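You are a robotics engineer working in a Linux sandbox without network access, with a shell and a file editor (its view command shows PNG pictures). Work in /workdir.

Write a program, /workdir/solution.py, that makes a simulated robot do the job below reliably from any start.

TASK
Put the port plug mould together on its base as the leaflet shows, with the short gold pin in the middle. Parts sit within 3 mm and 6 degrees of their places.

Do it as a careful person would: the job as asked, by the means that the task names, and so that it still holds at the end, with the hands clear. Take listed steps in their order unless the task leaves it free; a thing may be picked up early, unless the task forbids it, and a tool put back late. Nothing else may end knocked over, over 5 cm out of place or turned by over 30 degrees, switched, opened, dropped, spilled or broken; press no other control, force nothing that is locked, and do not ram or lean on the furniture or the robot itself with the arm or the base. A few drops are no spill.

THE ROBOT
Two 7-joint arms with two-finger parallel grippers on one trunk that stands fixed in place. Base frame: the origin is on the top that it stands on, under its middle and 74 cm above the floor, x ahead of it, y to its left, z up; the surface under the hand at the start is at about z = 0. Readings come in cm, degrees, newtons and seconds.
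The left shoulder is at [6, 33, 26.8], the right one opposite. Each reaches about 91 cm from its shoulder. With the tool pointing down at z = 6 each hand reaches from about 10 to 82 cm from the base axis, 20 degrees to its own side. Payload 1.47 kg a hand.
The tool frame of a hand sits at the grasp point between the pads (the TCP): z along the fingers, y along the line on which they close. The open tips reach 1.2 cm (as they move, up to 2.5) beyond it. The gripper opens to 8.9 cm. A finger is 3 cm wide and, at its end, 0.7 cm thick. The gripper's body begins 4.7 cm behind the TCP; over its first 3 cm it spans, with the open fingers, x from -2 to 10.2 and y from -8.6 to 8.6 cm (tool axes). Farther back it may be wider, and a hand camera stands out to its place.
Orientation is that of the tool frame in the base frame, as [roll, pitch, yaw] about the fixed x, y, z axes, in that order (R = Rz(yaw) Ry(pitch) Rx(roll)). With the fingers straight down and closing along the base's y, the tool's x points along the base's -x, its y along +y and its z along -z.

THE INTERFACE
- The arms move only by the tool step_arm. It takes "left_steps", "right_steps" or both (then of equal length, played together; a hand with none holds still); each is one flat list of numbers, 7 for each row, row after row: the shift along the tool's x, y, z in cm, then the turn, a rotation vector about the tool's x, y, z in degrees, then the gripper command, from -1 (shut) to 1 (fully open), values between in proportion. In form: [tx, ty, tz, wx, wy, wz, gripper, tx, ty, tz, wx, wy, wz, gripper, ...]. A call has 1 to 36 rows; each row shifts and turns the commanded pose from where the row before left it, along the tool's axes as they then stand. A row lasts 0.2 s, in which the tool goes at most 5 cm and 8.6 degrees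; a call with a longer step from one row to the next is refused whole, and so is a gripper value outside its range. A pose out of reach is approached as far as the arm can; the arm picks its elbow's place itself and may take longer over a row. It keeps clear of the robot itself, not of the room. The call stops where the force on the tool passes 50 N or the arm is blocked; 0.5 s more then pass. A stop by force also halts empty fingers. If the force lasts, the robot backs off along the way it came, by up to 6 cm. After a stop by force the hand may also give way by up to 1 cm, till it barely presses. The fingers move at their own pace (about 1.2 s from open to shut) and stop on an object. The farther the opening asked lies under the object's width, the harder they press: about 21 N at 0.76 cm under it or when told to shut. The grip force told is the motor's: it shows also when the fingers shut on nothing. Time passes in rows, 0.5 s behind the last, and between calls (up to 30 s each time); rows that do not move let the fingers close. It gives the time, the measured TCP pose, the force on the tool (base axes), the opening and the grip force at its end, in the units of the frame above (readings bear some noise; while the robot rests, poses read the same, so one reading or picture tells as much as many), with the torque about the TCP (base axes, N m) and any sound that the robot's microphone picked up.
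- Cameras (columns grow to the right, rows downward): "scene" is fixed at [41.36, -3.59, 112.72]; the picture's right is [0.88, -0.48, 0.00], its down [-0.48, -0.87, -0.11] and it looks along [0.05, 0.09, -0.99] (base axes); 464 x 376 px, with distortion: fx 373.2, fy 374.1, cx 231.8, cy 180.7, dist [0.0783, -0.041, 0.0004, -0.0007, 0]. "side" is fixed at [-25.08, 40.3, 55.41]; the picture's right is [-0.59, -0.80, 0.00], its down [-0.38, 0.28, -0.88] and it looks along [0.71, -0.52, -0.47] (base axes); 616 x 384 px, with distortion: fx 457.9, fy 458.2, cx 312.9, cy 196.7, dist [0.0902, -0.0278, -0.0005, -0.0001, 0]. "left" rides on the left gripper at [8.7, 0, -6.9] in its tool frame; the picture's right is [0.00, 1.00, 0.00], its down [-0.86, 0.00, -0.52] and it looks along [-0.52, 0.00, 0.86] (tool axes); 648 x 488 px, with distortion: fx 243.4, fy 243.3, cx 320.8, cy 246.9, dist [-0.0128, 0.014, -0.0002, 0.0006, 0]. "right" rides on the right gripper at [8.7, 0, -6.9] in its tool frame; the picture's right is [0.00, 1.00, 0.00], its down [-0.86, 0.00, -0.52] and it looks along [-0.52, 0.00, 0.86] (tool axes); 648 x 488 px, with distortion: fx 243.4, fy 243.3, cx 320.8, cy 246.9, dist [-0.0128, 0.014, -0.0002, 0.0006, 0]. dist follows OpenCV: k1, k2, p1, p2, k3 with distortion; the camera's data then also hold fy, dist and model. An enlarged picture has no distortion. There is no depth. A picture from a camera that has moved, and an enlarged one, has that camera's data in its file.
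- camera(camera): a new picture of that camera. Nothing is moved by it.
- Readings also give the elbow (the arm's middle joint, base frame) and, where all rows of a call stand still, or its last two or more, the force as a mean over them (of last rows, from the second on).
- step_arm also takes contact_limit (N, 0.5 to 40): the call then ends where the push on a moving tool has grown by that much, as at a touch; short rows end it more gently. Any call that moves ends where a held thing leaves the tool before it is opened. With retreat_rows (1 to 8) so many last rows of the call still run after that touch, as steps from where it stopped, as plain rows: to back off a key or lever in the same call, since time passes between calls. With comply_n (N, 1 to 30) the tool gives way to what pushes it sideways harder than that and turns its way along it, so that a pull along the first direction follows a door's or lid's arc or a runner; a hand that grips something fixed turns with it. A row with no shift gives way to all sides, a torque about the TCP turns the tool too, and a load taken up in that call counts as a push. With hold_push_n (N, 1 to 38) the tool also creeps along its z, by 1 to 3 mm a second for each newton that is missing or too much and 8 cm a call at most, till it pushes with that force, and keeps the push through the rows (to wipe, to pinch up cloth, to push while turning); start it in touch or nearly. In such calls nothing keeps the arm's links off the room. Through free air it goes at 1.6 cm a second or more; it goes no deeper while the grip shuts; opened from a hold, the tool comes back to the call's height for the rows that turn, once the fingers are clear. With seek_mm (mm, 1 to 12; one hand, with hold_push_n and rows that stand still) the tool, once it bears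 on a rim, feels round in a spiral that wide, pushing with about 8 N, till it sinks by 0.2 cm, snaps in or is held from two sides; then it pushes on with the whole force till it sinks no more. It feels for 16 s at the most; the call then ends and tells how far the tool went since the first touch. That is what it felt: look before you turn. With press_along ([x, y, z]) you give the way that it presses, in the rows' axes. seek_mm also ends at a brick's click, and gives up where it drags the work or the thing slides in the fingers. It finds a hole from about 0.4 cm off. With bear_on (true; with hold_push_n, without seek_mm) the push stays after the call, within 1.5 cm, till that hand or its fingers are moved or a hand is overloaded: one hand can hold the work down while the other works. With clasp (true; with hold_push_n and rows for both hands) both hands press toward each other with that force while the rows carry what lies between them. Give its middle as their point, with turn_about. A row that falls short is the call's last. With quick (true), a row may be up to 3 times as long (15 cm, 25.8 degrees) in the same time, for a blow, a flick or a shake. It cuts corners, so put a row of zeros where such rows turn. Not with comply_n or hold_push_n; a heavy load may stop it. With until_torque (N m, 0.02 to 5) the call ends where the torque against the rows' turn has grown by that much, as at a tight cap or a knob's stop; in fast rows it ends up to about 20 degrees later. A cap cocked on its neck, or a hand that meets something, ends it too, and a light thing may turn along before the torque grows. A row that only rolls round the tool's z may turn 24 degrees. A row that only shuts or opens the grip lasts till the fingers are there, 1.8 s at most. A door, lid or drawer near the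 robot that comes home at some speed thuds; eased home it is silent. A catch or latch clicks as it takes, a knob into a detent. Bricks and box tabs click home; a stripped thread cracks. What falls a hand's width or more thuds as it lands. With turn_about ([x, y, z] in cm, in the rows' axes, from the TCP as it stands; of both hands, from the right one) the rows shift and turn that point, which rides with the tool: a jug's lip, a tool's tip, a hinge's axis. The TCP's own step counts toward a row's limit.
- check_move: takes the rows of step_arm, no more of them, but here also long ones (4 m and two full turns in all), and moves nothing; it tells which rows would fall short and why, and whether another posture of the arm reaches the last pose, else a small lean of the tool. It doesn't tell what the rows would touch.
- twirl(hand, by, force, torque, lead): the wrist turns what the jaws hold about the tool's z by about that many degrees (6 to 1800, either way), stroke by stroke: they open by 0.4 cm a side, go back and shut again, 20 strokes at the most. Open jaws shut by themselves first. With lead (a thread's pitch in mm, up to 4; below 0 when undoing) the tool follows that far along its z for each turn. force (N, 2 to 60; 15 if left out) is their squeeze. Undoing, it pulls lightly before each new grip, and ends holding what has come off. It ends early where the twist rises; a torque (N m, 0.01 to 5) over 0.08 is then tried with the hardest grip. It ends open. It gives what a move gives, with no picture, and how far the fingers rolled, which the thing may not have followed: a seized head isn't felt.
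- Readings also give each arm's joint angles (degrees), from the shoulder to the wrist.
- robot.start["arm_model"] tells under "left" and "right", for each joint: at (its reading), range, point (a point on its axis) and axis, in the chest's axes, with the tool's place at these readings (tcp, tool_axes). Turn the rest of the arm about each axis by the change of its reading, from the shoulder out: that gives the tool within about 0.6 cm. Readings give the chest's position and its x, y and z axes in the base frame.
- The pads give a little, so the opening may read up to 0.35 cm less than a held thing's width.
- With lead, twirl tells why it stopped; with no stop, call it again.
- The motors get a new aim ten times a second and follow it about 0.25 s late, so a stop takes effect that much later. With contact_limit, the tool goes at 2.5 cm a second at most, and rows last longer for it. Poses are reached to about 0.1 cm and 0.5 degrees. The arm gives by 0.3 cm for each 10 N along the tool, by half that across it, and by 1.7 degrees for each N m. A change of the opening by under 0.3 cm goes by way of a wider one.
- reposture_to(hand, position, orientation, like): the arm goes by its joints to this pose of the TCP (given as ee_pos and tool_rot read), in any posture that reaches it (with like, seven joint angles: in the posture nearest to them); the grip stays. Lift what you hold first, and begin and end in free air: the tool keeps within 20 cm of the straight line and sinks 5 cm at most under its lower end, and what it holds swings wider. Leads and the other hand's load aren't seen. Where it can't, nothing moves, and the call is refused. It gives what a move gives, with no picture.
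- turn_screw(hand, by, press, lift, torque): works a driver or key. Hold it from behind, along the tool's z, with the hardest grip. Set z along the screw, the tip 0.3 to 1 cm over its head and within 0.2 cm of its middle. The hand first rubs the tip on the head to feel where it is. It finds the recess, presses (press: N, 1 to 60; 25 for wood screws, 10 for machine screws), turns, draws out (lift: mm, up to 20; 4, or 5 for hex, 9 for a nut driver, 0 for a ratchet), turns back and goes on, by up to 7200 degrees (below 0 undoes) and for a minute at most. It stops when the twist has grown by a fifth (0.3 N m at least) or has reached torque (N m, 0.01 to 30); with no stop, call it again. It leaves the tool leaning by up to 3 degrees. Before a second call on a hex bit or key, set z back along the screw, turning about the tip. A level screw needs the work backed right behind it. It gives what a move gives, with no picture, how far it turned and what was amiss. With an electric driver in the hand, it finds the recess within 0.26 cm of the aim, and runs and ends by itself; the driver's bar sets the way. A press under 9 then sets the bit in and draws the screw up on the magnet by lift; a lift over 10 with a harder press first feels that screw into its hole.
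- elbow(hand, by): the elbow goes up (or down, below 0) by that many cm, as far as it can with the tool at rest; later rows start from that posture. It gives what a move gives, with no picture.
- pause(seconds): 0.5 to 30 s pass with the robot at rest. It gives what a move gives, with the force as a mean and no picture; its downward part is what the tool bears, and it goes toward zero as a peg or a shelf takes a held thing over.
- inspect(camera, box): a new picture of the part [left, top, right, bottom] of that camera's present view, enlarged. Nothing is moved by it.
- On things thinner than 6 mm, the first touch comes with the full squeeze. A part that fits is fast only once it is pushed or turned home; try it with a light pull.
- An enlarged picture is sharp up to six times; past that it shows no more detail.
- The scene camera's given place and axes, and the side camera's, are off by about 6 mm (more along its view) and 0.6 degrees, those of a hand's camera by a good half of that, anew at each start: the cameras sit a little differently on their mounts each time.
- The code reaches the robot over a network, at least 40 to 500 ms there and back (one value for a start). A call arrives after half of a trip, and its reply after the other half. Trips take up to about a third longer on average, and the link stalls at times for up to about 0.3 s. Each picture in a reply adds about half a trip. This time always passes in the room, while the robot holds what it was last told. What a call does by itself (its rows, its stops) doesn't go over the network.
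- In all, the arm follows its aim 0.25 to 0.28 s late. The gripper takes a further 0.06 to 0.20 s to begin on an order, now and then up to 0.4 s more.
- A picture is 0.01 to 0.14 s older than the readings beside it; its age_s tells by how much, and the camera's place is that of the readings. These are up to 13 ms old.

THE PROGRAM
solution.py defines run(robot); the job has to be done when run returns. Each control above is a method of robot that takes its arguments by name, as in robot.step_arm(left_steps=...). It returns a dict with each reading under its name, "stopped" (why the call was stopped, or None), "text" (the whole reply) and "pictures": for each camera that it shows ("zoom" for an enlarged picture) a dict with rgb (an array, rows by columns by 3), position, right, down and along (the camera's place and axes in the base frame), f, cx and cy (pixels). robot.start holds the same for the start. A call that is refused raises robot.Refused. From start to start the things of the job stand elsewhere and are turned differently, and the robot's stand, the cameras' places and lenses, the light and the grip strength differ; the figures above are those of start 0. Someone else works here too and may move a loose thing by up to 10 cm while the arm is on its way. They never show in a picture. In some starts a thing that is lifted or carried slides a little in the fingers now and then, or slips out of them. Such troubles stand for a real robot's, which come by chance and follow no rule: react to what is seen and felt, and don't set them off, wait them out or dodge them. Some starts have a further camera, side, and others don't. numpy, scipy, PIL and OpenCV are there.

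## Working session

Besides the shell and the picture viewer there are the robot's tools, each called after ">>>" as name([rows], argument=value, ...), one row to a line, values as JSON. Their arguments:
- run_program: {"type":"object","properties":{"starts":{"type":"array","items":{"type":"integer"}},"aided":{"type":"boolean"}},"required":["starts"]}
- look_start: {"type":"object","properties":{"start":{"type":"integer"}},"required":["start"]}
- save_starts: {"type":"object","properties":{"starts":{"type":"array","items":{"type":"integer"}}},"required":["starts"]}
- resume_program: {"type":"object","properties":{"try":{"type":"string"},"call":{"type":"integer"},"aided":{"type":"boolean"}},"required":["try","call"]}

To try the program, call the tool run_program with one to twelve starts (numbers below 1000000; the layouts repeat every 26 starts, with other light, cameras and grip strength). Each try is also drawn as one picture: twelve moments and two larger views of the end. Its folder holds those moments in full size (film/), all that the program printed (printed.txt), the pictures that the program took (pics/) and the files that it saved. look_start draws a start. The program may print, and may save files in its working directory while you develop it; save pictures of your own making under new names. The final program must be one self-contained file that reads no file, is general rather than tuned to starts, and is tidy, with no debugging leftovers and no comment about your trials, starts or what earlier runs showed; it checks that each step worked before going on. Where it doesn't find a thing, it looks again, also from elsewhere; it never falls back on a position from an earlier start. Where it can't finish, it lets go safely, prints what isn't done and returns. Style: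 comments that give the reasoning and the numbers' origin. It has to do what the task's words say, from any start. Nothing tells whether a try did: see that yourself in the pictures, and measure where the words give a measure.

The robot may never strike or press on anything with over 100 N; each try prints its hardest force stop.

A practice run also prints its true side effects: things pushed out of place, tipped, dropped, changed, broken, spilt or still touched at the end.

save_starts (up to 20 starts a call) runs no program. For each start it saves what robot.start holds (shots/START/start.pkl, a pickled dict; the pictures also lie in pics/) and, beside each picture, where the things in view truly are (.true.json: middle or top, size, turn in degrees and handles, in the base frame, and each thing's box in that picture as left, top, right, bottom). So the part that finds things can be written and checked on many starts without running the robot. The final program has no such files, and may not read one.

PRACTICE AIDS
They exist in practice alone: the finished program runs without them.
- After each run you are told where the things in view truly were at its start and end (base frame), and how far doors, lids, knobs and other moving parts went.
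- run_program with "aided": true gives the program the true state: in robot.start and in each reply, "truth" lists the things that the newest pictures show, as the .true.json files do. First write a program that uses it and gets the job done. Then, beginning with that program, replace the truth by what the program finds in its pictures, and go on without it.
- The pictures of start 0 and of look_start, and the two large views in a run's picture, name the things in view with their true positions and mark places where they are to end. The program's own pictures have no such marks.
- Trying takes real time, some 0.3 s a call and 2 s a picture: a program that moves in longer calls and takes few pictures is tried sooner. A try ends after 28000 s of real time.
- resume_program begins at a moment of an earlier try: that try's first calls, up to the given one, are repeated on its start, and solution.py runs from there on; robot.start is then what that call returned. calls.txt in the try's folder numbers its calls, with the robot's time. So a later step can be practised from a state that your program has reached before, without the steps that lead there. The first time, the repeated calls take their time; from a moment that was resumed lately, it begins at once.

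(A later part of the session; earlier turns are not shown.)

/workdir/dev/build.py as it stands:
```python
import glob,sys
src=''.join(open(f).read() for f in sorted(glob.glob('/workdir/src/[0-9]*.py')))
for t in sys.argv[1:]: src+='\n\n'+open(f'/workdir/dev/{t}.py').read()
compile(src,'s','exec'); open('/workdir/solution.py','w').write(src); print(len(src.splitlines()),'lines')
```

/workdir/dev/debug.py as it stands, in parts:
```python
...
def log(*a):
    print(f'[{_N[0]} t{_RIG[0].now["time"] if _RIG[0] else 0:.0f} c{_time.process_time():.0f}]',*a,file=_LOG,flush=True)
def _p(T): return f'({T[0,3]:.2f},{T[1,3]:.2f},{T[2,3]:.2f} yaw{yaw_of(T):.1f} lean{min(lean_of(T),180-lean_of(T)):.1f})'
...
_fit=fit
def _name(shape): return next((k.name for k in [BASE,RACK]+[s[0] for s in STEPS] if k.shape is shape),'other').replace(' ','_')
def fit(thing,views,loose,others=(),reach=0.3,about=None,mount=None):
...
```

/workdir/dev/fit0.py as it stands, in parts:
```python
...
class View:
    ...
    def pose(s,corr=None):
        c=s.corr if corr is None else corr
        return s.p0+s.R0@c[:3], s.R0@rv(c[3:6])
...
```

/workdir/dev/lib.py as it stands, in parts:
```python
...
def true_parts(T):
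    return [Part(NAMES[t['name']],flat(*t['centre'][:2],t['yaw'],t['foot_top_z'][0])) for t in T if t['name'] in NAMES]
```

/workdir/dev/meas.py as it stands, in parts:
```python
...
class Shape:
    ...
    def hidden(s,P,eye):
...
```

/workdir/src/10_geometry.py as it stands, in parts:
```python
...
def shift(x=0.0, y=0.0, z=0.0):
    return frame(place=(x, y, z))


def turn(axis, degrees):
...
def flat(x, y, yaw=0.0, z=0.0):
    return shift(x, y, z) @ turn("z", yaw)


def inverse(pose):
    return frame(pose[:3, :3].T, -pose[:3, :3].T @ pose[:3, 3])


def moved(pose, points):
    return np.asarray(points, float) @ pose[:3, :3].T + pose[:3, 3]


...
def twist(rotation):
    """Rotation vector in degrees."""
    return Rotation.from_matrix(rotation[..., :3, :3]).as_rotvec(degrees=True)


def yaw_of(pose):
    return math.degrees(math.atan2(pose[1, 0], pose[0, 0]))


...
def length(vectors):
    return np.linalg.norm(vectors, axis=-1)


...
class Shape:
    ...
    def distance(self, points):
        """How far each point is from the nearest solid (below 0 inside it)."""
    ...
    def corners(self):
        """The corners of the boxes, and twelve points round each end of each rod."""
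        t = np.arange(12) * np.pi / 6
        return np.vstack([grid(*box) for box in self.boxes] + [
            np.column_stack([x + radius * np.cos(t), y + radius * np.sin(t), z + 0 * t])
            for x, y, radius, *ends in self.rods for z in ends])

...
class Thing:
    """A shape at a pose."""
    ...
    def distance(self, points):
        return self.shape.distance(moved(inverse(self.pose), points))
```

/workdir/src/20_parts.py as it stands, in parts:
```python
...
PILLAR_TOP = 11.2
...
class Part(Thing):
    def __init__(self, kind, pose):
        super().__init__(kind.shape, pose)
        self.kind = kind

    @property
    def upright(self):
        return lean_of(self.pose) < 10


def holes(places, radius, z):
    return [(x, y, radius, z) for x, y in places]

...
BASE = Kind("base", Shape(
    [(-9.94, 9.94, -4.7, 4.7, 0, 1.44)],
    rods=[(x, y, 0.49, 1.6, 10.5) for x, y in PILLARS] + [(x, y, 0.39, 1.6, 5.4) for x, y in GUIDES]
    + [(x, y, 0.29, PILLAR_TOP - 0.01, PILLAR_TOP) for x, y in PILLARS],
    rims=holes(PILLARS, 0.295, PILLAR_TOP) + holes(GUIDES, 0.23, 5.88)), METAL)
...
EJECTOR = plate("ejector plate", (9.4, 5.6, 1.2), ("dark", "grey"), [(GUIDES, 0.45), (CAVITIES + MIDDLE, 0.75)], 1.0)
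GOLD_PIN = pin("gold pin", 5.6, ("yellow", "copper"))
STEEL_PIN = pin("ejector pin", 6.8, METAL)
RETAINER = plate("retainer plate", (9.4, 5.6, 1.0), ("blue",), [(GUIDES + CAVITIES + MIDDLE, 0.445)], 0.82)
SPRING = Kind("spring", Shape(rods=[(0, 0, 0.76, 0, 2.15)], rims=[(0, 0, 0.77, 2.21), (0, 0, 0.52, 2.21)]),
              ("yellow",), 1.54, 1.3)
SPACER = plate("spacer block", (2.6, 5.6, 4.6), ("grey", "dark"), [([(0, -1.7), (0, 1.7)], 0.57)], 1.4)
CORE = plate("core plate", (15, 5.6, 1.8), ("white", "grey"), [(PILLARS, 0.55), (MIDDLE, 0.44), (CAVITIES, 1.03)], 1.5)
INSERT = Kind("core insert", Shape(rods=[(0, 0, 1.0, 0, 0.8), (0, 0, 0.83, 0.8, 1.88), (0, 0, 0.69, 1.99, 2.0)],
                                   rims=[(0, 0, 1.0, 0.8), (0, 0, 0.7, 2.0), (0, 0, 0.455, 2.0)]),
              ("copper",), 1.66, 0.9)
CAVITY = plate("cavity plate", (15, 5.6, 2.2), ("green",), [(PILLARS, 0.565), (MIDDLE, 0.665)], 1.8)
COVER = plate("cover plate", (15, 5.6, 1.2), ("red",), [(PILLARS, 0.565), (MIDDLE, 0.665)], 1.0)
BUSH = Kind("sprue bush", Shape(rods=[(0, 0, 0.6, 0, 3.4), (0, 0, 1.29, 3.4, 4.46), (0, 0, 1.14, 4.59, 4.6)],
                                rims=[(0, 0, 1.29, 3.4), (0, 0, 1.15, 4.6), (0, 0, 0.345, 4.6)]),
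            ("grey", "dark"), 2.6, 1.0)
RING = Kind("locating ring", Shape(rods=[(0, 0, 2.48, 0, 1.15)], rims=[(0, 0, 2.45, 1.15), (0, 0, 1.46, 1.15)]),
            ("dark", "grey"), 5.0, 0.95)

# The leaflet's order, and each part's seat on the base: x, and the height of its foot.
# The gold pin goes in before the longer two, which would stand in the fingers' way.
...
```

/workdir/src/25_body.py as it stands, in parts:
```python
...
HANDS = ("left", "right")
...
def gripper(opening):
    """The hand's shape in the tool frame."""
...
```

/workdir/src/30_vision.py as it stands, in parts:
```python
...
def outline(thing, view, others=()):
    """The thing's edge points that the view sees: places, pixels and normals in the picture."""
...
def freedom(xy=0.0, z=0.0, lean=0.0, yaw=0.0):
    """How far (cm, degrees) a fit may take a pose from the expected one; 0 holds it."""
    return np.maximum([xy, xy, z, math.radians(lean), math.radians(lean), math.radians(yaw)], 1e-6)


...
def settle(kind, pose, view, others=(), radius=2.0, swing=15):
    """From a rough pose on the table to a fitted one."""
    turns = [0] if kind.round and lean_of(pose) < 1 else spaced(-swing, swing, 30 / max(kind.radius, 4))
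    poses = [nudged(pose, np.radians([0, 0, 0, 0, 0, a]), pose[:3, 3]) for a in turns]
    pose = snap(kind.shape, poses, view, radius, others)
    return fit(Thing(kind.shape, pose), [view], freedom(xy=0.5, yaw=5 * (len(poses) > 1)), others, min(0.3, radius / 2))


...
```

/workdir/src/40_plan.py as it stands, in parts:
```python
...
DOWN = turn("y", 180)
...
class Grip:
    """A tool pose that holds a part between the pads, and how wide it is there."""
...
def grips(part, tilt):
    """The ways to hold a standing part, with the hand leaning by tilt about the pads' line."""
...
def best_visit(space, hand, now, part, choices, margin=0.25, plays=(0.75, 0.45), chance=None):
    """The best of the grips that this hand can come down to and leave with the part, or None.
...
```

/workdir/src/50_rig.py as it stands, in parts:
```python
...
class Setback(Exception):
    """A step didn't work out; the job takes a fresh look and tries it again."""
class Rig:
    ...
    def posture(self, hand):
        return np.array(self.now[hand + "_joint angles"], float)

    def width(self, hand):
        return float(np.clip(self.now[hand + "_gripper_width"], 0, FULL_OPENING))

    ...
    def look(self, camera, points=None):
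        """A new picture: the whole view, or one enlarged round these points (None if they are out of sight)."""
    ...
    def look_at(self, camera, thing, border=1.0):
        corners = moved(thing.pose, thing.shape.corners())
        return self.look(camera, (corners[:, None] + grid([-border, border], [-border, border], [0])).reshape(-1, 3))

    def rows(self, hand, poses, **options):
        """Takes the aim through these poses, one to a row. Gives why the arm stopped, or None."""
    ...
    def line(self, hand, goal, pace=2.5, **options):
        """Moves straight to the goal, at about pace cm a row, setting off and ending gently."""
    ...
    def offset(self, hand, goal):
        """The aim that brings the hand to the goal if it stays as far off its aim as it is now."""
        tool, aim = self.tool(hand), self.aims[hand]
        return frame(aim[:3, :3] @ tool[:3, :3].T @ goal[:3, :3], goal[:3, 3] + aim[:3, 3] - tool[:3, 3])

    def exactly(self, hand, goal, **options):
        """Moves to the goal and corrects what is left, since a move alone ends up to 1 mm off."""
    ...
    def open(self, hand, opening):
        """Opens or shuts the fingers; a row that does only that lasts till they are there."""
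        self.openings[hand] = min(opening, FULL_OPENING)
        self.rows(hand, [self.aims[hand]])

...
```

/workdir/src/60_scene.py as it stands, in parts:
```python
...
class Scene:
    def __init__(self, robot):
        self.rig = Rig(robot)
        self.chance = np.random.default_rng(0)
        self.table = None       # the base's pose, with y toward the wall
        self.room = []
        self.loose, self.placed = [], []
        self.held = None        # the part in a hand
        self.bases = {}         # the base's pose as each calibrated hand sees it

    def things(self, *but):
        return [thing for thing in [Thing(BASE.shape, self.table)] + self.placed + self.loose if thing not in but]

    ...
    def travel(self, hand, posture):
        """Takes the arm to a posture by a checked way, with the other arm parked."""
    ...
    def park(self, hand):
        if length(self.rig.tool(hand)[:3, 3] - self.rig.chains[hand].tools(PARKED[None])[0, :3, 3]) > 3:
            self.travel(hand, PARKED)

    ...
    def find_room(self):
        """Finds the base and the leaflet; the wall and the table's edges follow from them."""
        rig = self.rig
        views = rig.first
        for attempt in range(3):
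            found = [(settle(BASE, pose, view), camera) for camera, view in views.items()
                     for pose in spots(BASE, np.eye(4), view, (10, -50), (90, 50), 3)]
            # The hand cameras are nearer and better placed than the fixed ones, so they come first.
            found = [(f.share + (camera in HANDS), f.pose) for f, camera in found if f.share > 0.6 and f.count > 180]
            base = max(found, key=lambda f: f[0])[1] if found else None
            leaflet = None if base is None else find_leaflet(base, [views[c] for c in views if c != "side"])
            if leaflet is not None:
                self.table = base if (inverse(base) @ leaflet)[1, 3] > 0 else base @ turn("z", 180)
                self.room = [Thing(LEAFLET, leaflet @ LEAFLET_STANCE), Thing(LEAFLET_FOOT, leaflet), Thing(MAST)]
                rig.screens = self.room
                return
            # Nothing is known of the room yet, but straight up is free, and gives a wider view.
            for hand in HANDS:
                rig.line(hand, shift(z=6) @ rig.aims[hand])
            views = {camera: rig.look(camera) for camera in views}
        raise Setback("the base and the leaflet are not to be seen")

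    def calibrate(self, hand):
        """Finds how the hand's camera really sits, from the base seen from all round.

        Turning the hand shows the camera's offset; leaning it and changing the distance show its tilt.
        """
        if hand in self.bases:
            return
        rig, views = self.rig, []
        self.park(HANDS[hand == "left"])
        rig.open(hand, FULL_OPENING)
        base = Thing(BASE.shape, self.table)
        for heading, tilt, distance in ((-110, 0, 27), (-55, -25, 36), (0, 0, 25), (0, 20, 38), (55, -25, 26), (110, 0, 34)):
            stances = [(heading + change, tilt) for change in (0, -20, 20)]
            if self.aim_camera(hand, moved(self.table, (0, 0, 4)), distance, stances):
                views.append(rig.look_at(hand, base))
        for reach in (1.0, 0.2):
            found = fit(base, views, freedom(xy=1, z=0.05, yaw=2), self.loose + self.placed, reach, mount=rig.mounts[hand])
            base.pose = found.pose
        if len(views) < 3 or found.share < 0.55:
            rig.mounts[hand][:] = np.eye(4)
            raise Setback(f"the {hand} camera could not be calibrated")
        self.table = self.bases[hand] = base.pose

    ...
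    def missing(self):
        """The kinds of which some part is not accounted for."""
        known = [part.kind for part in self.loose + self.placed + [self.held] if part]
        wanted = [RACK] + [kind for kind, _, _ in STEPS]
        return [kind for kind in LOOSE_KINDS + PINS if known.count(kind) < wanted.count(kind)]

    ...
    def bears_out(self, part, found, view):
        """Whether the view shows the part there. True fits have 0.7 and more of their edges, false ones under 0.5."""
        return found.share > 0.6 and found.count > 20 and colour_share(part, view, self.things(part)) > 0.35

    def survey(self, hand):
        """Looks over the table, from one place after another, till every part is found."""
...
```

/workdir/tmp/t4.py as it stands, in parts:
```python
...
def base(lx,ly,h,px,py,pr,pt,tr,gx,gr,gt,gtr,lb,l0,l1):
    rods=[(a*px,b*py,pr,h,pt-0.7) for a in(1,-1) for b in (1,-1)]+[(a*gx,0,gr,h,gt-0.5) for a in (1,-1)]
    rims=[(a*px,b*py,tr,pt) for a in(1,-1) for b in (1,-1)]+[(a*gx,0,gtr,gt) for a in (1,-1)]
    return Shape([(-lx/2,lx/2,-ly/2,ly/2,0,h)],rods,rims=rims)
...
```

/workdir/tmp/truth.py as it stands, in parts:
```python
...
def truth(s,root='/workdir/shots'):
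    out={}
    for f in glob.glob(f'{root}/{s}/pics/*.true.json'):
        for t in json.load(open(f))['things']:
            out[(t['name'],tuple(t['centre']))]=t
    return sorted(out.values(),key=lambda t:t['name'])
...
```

View /workdir/tmp/a.png

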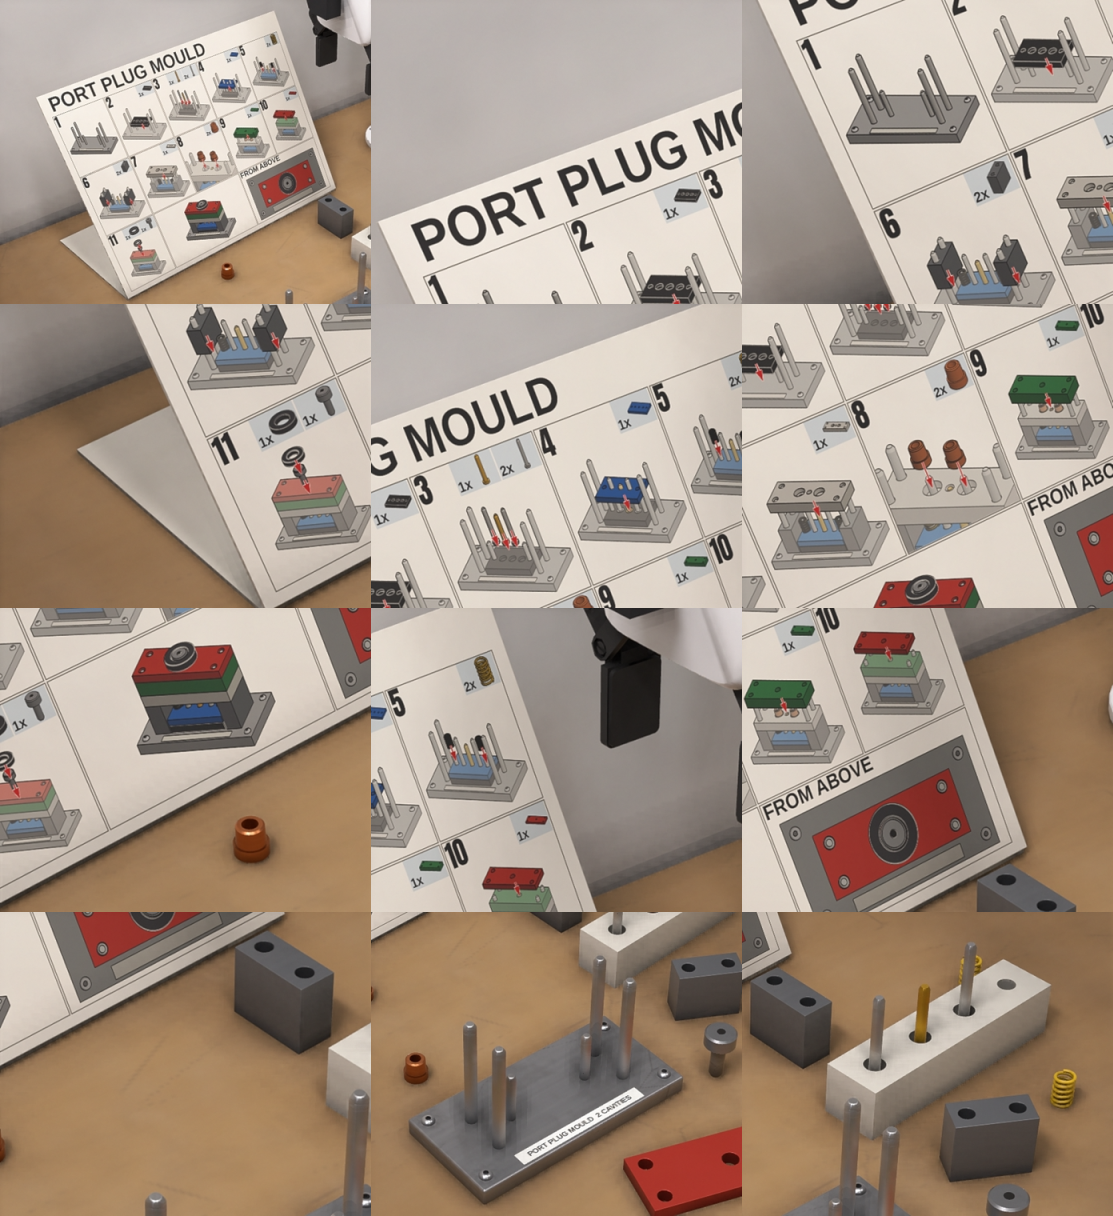

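```bash
cd /workdir && python3 - <<'E'
import re
p='src/20_parts.py'; s=open(p).read()
i=s.index("# The leaflet's order")
s=s[:i]+'''
class Step:
    """One part's seat: x along its host's long way, and heights over the table.

    The host is the thing whose holes or pins say where the part must go; entry is the
    height of the part's foot at which it first meets them.
    """

    def __init__(self, kind, x, foot, entry, host=BASE):
        self.kind, self.x, self.foot, self.entry, self.host = kind, x, foot, entry, host


# The leaflet's order. The gold pin goes in before the longer two, which would stand in the fingers' way.
STEPS = [
    Step(EJECTOR, 0, 1.6, 5.9),
    Step(GOLD_PIN, 0, 2.4, 2.8, EJECTOR),
    Step(STEEL_PIN, -2.0, 2.4, 2.8, EJECTOR), Step(STEEL_PIN, 2.0, 2.4, 2.8, EJECTOR),
    Step(RETAINER, 0, 2.8, 9.2, EJECTOR),
    Step(SPRING, -3.7, 3.8, 5.9), Step(SPRING, 3.7, 3.8, 5.9),
    Step(SPACER, -6.2, 1.6, PILLAR_TOP), Step(SPACER, 6.2, 1.6, PILLAR_TOP),
    Step(CORE, 0, 6.2, PILLAR_TOP),
    Step(INSERT, -2.0, 7.2, 9.2, CORE), Step(INSERT, 2.0, 7.2, 9.2, CORE),
    Step(CAVITY, 0, 8.0, PILLAR_TOP),
    Step(COVER, 0, 10.2, PILLAR_TOP),
    Step(BUSH, 0, 8.0, 11.4, COVER),
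    Step(RING, 0, 11.4, 12.6, BUSH),
]
'''
open(p,'w').write(s)
p='src/60_scene.py'; s=open(p).read()
s=s.replace("[kind for kind, _, _ in STEPS]","[step.kind for step in STEPS]")
open(p,'w').write(s)
p='dev/debug.py'; s=open(p).read()
s=s.replace("[s[0] for s in STEPS]","[s.kind for s in STEPS]")
open(p,'w').write(s)
E
cat > src/70_hands.py <<'E'


# ---------------------------------------------------------------------------
# Handling: taking a part up and setting it down
# ---------------------------------------------------------------------------

TOUCH = 4    # N: well over the force readings' noise of about 1 N


class Handler(Scene):
    def refit(self, camera, part, radius=0.8):
        """Looks closely at a loose part. Gives whether it is there, or None if it is hidden."""
        view, others = self.rig.look_at(camera, part), self.things(part)
        if view is None or len(outline(part, view, others)[0]) <= 20:
            return None
        found = settle(part.kind, part.pose, view, others, radius, swing=3)
        if not self.bears_out(Part(part.kind, found.pose), found, view):
            return False
        part.pose = found.pose
        return True

    def check_round(self, hand, place):
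        """Makes sure that the parts round a place are still where they were."""
        wide, gone = self.rig.look(hand), []
        for part in self.loose:
            others = self.things(part)
            if part.distance(place[None])[0] < 20 and len(outline(part, wide, others)[0]) > 20:
                found = fit(part, [wide], freedom(xy=0.2, yaw=1), others)
                if not self.bears_out(Part(part.kind, found.pose), found, wide) and self.refit(hand, part) is False:
                    gone.append(part)
        if gone:
            self.forget(gone)
            raise Setback(f"the {gone[0].kind.name} has been moved")

    def forget(self, parts):
        self.loose = [part for part in self.loose if part not in parts]

    def move(self, hand, goal, touch=TOUCH):
        stop = self.rig.exactly(hand, goal, contact_limit=touch)
        if stop:
            raise Setback(stop)

    def take(self, part, visit):
        """Comes down to the part, looking again on the way, and lifts it."""
        rig, hand, kind = self.rig, visit.hand, part.kind
        planned, hold = part.pose, inverse(part.pose) @ visit.grip.tool
        way = visit.high[:3, 3] - visit.grip.tool[:3, 3]
        rig.open(hand, visit.opening)
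        self.travel(hand, visit.posture)
        self.check_round(hand, planned[:3, 3])
        tips = moved(visit.grip.tool, gripper(visit.opening).corners())[:, 2].min()
        for rise in (planned[2, 3] + kind.height + 1 - tips, 0, None):
            if not self.refit(hand, part):
                self.forget([part])
                raise Setback(f"the {kind.name} is not where it was")
            if rise is not None:
                self.move(hand, shift(*way * rise / way[2]) @ part.pose @ hold)
        rig.open(hand, 0)
        self.forget([part])
        self.held, self.hold = part, inverse(rig.tool(hand)) @ part.pose
        self.hold[1, 3] = 0
        log('gripped', kind.name, rig.width(hand), rig.now[hand + '_gripper_force'])
        rig.line(hand, shift(*way / way[2]) @ rig.aims[hand], pace=0.4)
        rig.line(hand, shift(*way * (1 - 1 / way[2])) @ rig.aims[hand])
        r = rig.robot.pause(seconds=1); log('weight', kind.name, r[hand + '_force'], r[hand + '_torque'])
        self.see_held(hand)

    def see_held(self, hand, view=None):
        """Measures how the part sits in the fingers; it can slide and turn in the pads' plane."""
        part, tool = self.held, self.rig.tool(hand)
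        part.pose = tool @ self.hold
        view = view or self.rig.look_at(hand, part)
        loose = np.array([0.3, 0.05, 0.2, 0.005, 0.1, 0.01])
        found = fit(part, [view], loose, about=tool)
        part.pose, self.hold = found.pose, inverse(tool) @ found.pose
        log('hold', self.hold[:3, 3], twist(self.hold @ DOWN))

    def seat_visit(self, hand, step, hold, width, space=None):
        """The way to set the part on its seat from that hold, or None."""
        seat = self.table @ shift(step.x, 0, step.foot)
        # Only the bush and the ring stand clear of pins and pillars; all else is held from the long sides.
        yaws = range(0, 360, 30) if step.kind in (BUSH, RING) else (0, 180)
        heading = yaw_of(inverse(hold) @ turn("z", 90)) - 90 if step.kind.round else 0
        choices = [Grip(seat @ turn("z", yaw - heading) @ inverse(hold), width) for yaw in yaws]
        space = space or self.space(hand, other_parked=True)
        return best_visit(space, hand, self.rig.posture(hand), Part(step.kind, seat), choices, margin=0.05, plays=(0.4,))

    def seat(self, hand, step):
        rig, part = self.rig, self.held
        visit = self.seat_visit(hand, step, self.hold, part.kind.width)
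        if visit is None:
            raise Setback("no way to seat")
        part.pose = rig.tool(hand) @ self.hold
        self.travel(hand, visit.posture)
        yaw = yaw_of(inverse(self.table) @ visit.grip.tool @ self.hold)
        host = next((p for p in self.placed if p.kind is step.host), self.base)
        host.pose = host.pose.copy()

        def goal(z):
            return flat(*moved(host.pose, (step.x, 0, 0))[:2], yaw_of(host.pose) + yaw, z) @ inverse(self.hold)

        for rise in (2.0, 0.5):
            self.see_held(hand)
            self.move(hand, goal(step.entry + rise))
            part.pose = rig.tool(hand) @ self.hold
            view = rig.look_at(hand, host)
            found = fit(host, [view], freedom(xy=0.2, z=0.1, yaw=1), self.things(host) + [part])
            if found.share > 0.5 and found.count > 40:
                host.pose = found.pose
        self.move(hand, goal(step.entry + 0.5))
        for attempt in range(3):
            stop = rig.line(hand, rig.offset(hand, goal(step.foot - 0.4)), pace=0.2, contact_limit=TOUCH)
            part.pose = rig.tool(hand) @ self.hold
            log('lowered', part.kind.name, _p(inverse(self.table) @ part.pose), 'want', step.foot, stop)
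            if part.pose[2, 3] < step.foot + 0.2:
                break
            rig.look_at(hand, part)
            rig.rows(hand, [rig.aims[hand]] * 3, hold_push_n=8, seek_mm=3, press_along=(-rig.aims[hand][2, :3]).tolist())
            log(rig.now['text'])
            rig.aims[hand] = rig.tool(hand)
        rig.open(hand, visit.opening)
        self.held = None
        part.pose = flat(*part.pose[:2, 3], yaw_of(host.pose), step.foot)
        self.placed.append(part)
        self.move(hand, shift(z=visit.high[2, 3] - visit.grip.tool[2, 3]) @ rig.aims[hand])
        view = rig.look_at(hand, part)
        found = fit(part, [view], freedom(xy=0.2, z=0.2, yaw=0 if part.kind.round else 1), self.things(part))
        log('seated', part.kind.name, _p(inverse(self.table) @ found.pose), found.share)
        part.pose = found.pose
E
cat > dev/exp2.py <<'E'
def run(robot):
    s=Handler(robot); s.find_room()
    hand=min(HANDS,key=lambda h:moved(inverse(s.table),s.rig.chains[h].shoulder)[1])
    s.survey(hand); s.calibrate(HANDS[hand=='left'])
    print('missing',[k.name for k in s.missing()],s.rig.now['time'],_time.process_time())
    for step in STEPS:
      for attempt in range(3):
        try:
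            s.survey(hand)
            best=None
            for tilt in (0,15,-15,30,-30):
                for part in [p for p in s.loose if p.kind is step.kind]:
                    for h in HANDS:
                        ch=[g for g in grips(part,tilt) if g.width==part.kind.width]
                        v=best_visit(s.space(h,part,other_parked=True),h,s.rig.posture(h),part,ch)
                        w=v and s.seat_visit(h,step,inverse(v.grip.tool)@part.pose,v.grip.width)
                        if w and (not best or v.cost+w.cost<best[0]): best=(v.cost+w.cost,part,v)
                if best: break
            if not best: print('no plan',step.kind.name); return
            _,part,v=best; hand=v.hand; log('=== step',step.kind.name,hand,tilt,_p(part.pose))
            s.take(part,v); s.seat(hand,step); break
        except Setback as e:
            log('SETBACK',e); print('setback',step.kind.name,e)
            if s.held: return
            s.rig.line(hand,shift(z=max(0,18-s.rig.aims[hand][2,3]))@s.rig.aims[hand])
    s.park(hand)
E
python3 - <<'E'
p='/workdir/src/60_scene.py'; s=open(p).read()
s=s.replace('''        self.table = None       # the base's pose, with y toward the wall
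''','''        self.base = Part(BASE, None)
''')
s=s.replace('''        self.held = None        # the part in a hand
''','''        self.held = self.hold = None    # the part in a hand, and its pose in the tool frame
''')
s=s.replace('''    def things(self, *but):
        return [thing for thing in [Thing(BASE.shape, self.table)] + self.placed''','''    @property
    def table(self):
        """The base's pose, with y toward the wall."""
        return self.base.pose

    def things(self, *but):
        return [thing for thing in [self.base] + self.placed''')
s=s.replace("self.table = base if","self.base.pose = base if").replace("self.table = self.bases[hand] =","self.base.pose = self.bases[hand] =")
open(p,'w').write(s)
E
cat > tmp/t13.py <<'E'
exec(open('/workdir/dev/lib.py').read())
for s in range(26):
    P=true_parts(truth(s)); 
    print(s,' '.join(f'{p.kind.name[:4]}{min(length(p.pose[:2,3]-(6,y)) for y in(33,-33)):.0f}' for p in P if min(length(p.pose[:2,3]-(6,y)) for y in(33,-33))>66 or length(p.pose[:2,3])<22))
E
export OMP_NUM_THREADS=1; python3 tmp/t13.py; python3 dev/build.py debug exp2
```

```text
0 cavi71 core29 cove70 ejec83
1 cavi24 cove32 ejec68 ejec18 reta20 spri73 spac71
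2 core69 ejec71 ejec31 reta23 spri81 spac66 spru72 gold67
3 cavi86 core77 cove71 loca28 spri23 spac32
4 cavi17 cove35 ejec13 loca84 reta20 spri75 spac69
5 ejec69 loca20 spri24 spri26 spru14
6 core21 core74 ejec85 reta81 spri33 spac20
7 core69 core74 ejec67 ejec76 ejec20 reta31 spri69 spri85 gold71
8 cove35 ejec69 loca80 reta15 spri81 spac74
9 core20 ejec24 ejec80 loca12 reta66 spri30 spri26 spru35
10 cavi72 core27 cove73 ejec73 reta80
11 ejec22 ejec82 reta74 spri30 spac16
12 cove72 ejec74 reta83 spac20
13 core31 cove70 ejec31 ejec66 reta86 gold33
14 core21 ejec20 loca81 spri68 spac78
15 core66 cove73 reta86 spri31 spri26 spru25
16 core30 spac27
17 ejec23 ejec81 loca30 reta70 spri19 gold24
18 core29 reta68 spac20
19 cove83 reta83 spac28
20 core36 reta66 spri32 spru25
21 ejec68 ejec30 loca82 reta26 spri71 spri84 spac72
22 core67 ejec75 loca29 reta86
23 core22 core29 reta84 spri23 spac19 spac35
24 ejec29 spri30 spac33 spru31
25 cavi71 core68 ejec79 reta80 spac26
1531 lines
```

>>> run_program(starts=[16])

```text
start 16: the program ran to its end; ended at 1149 s after 1034 calls; force stops 0; side effects: none; picture: runs/008_start16/film.png
truly, at the start (base frame, cm): ejector plate middle [71.0, 25.7, 0.6], turned -61.0 degrees; retainer plate middle [61.3, 49.0, 0.5], turned 82.0 degrees; core plate middle [54.7, 15.8, 0.9], turned -127.0 degrees; cavity plate middle [46.6, 37.3, 1.1], turned 159.0 degrees; cover plate middle [33.3, 28.5, 0.6], turned -162.0 degrees; sprue puller middle [31.1, -0.5, 5.4], turned -150.0 degrees; spacer block middle [8.1, -21.9, 2.3], turned -170.0 degrees; ejector pin middle [35.0, 1.7, 6.0], turned -150.0 degrees; return spring middle [28.4, -15.2, 1.2], turned 122.0 degrees; core insert middle [25.1, 5.3, 1.0], turned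 -116.0 degrees; spacer block middle [-6.3, -9.4, 2.3], turned -112.0 degrees; ejector pin middle [27.2, -2.8, 6.0], turned -150.0 degrees; return spring middle [21.6, 8.7, 1.2], turned 144.0 degrees; core insert middle [16.2, 5.1, 1.0], turned -158.0 degrees; sprue bush middle [43.4, 6.9, 2.3], turned 82.0 degrees; locating ring middle [20.4, -13.4, 0.6], turned 64.0 degrees
truly, at the end (base frame, cm): ejector plate middle [34.6, 14.1, 2.2], turned 45.0 degrees; retainer plate middle [34.6, 14.1, 3.3], turned 44.0 degrees; core plate middle [34.6, 14.1, 6.9], turned -135.0 degrees; cavity plate middle [34.6, 14.2, 8.9], turned -135.0 degrees; cover plate middle [34.6, 14.1, 10.6], turned -134.0 degrees; sprue puller middle [34.6, 14.1, 5.2], turned -150.0 degrees; spacer block middle [8.1, -21.9, 2.3], turned -170.0 degrees; ejector pin middle [35.0, 1.7, 6.0], turned -150.0 degrees; return spring middle [28.4, -15.2, 1.2], turned 122.0 degrees; core insert middle [25.1, 5.3, 1.0], turned -116.0 degrees; spacer block middle [-6.3, -9.4, 2.3], turned -112.0 degrees; ejector pin middle [27.2, -2.8, 6.0], turned -150.0 degrees; return spring middle [21.6, 8.7, 1.2], turned 144.0 degrees; core insert middle [36.1, 15.5, 8.0], turned -124.0 degrees; sprue bush middle [43.4, 6.9, 2.3], turned 82.0 degrees; locating ring middle [20.4, -13.4, 0.6], turned 64.0 degrees
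missing [] 89.2 18.148528837
setback gold pin the sprue bush has been moved
setback ejector pin the sprue bush has been moved
setback ejector pin the core insert has been moved
setback ejector pin the ejector pin is not where it was
setback ejector pin the ejector pin is not where it was
setback ejector pin the ejector pin is not where it was
setback ejector pin the core insert has been moved
setback spring the spring is not where it was
setback spring the spring is not where it was
setback spring the spacer block has been moved
setback spring the spring is not where it was
setback spring the ejector pin has been moved
setback spring the spring is not where it was
setback spacer block no way for the left arm
setback spacer block no way for the left arm
setback spacer block the spacer block is not where it was
setback spacer block the spacer block is not where it was
setback spacer block the spacer block is not where it was
setback spacer block no way for the left arm
setback core plate no way for the left arm
setback core insert the core insert has been moved
setback core insert the ejector pin has been moved
setback core insert the core insert has been moved
setback sprue bush the sprue bush is not where it was
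no plan sprue bush
```

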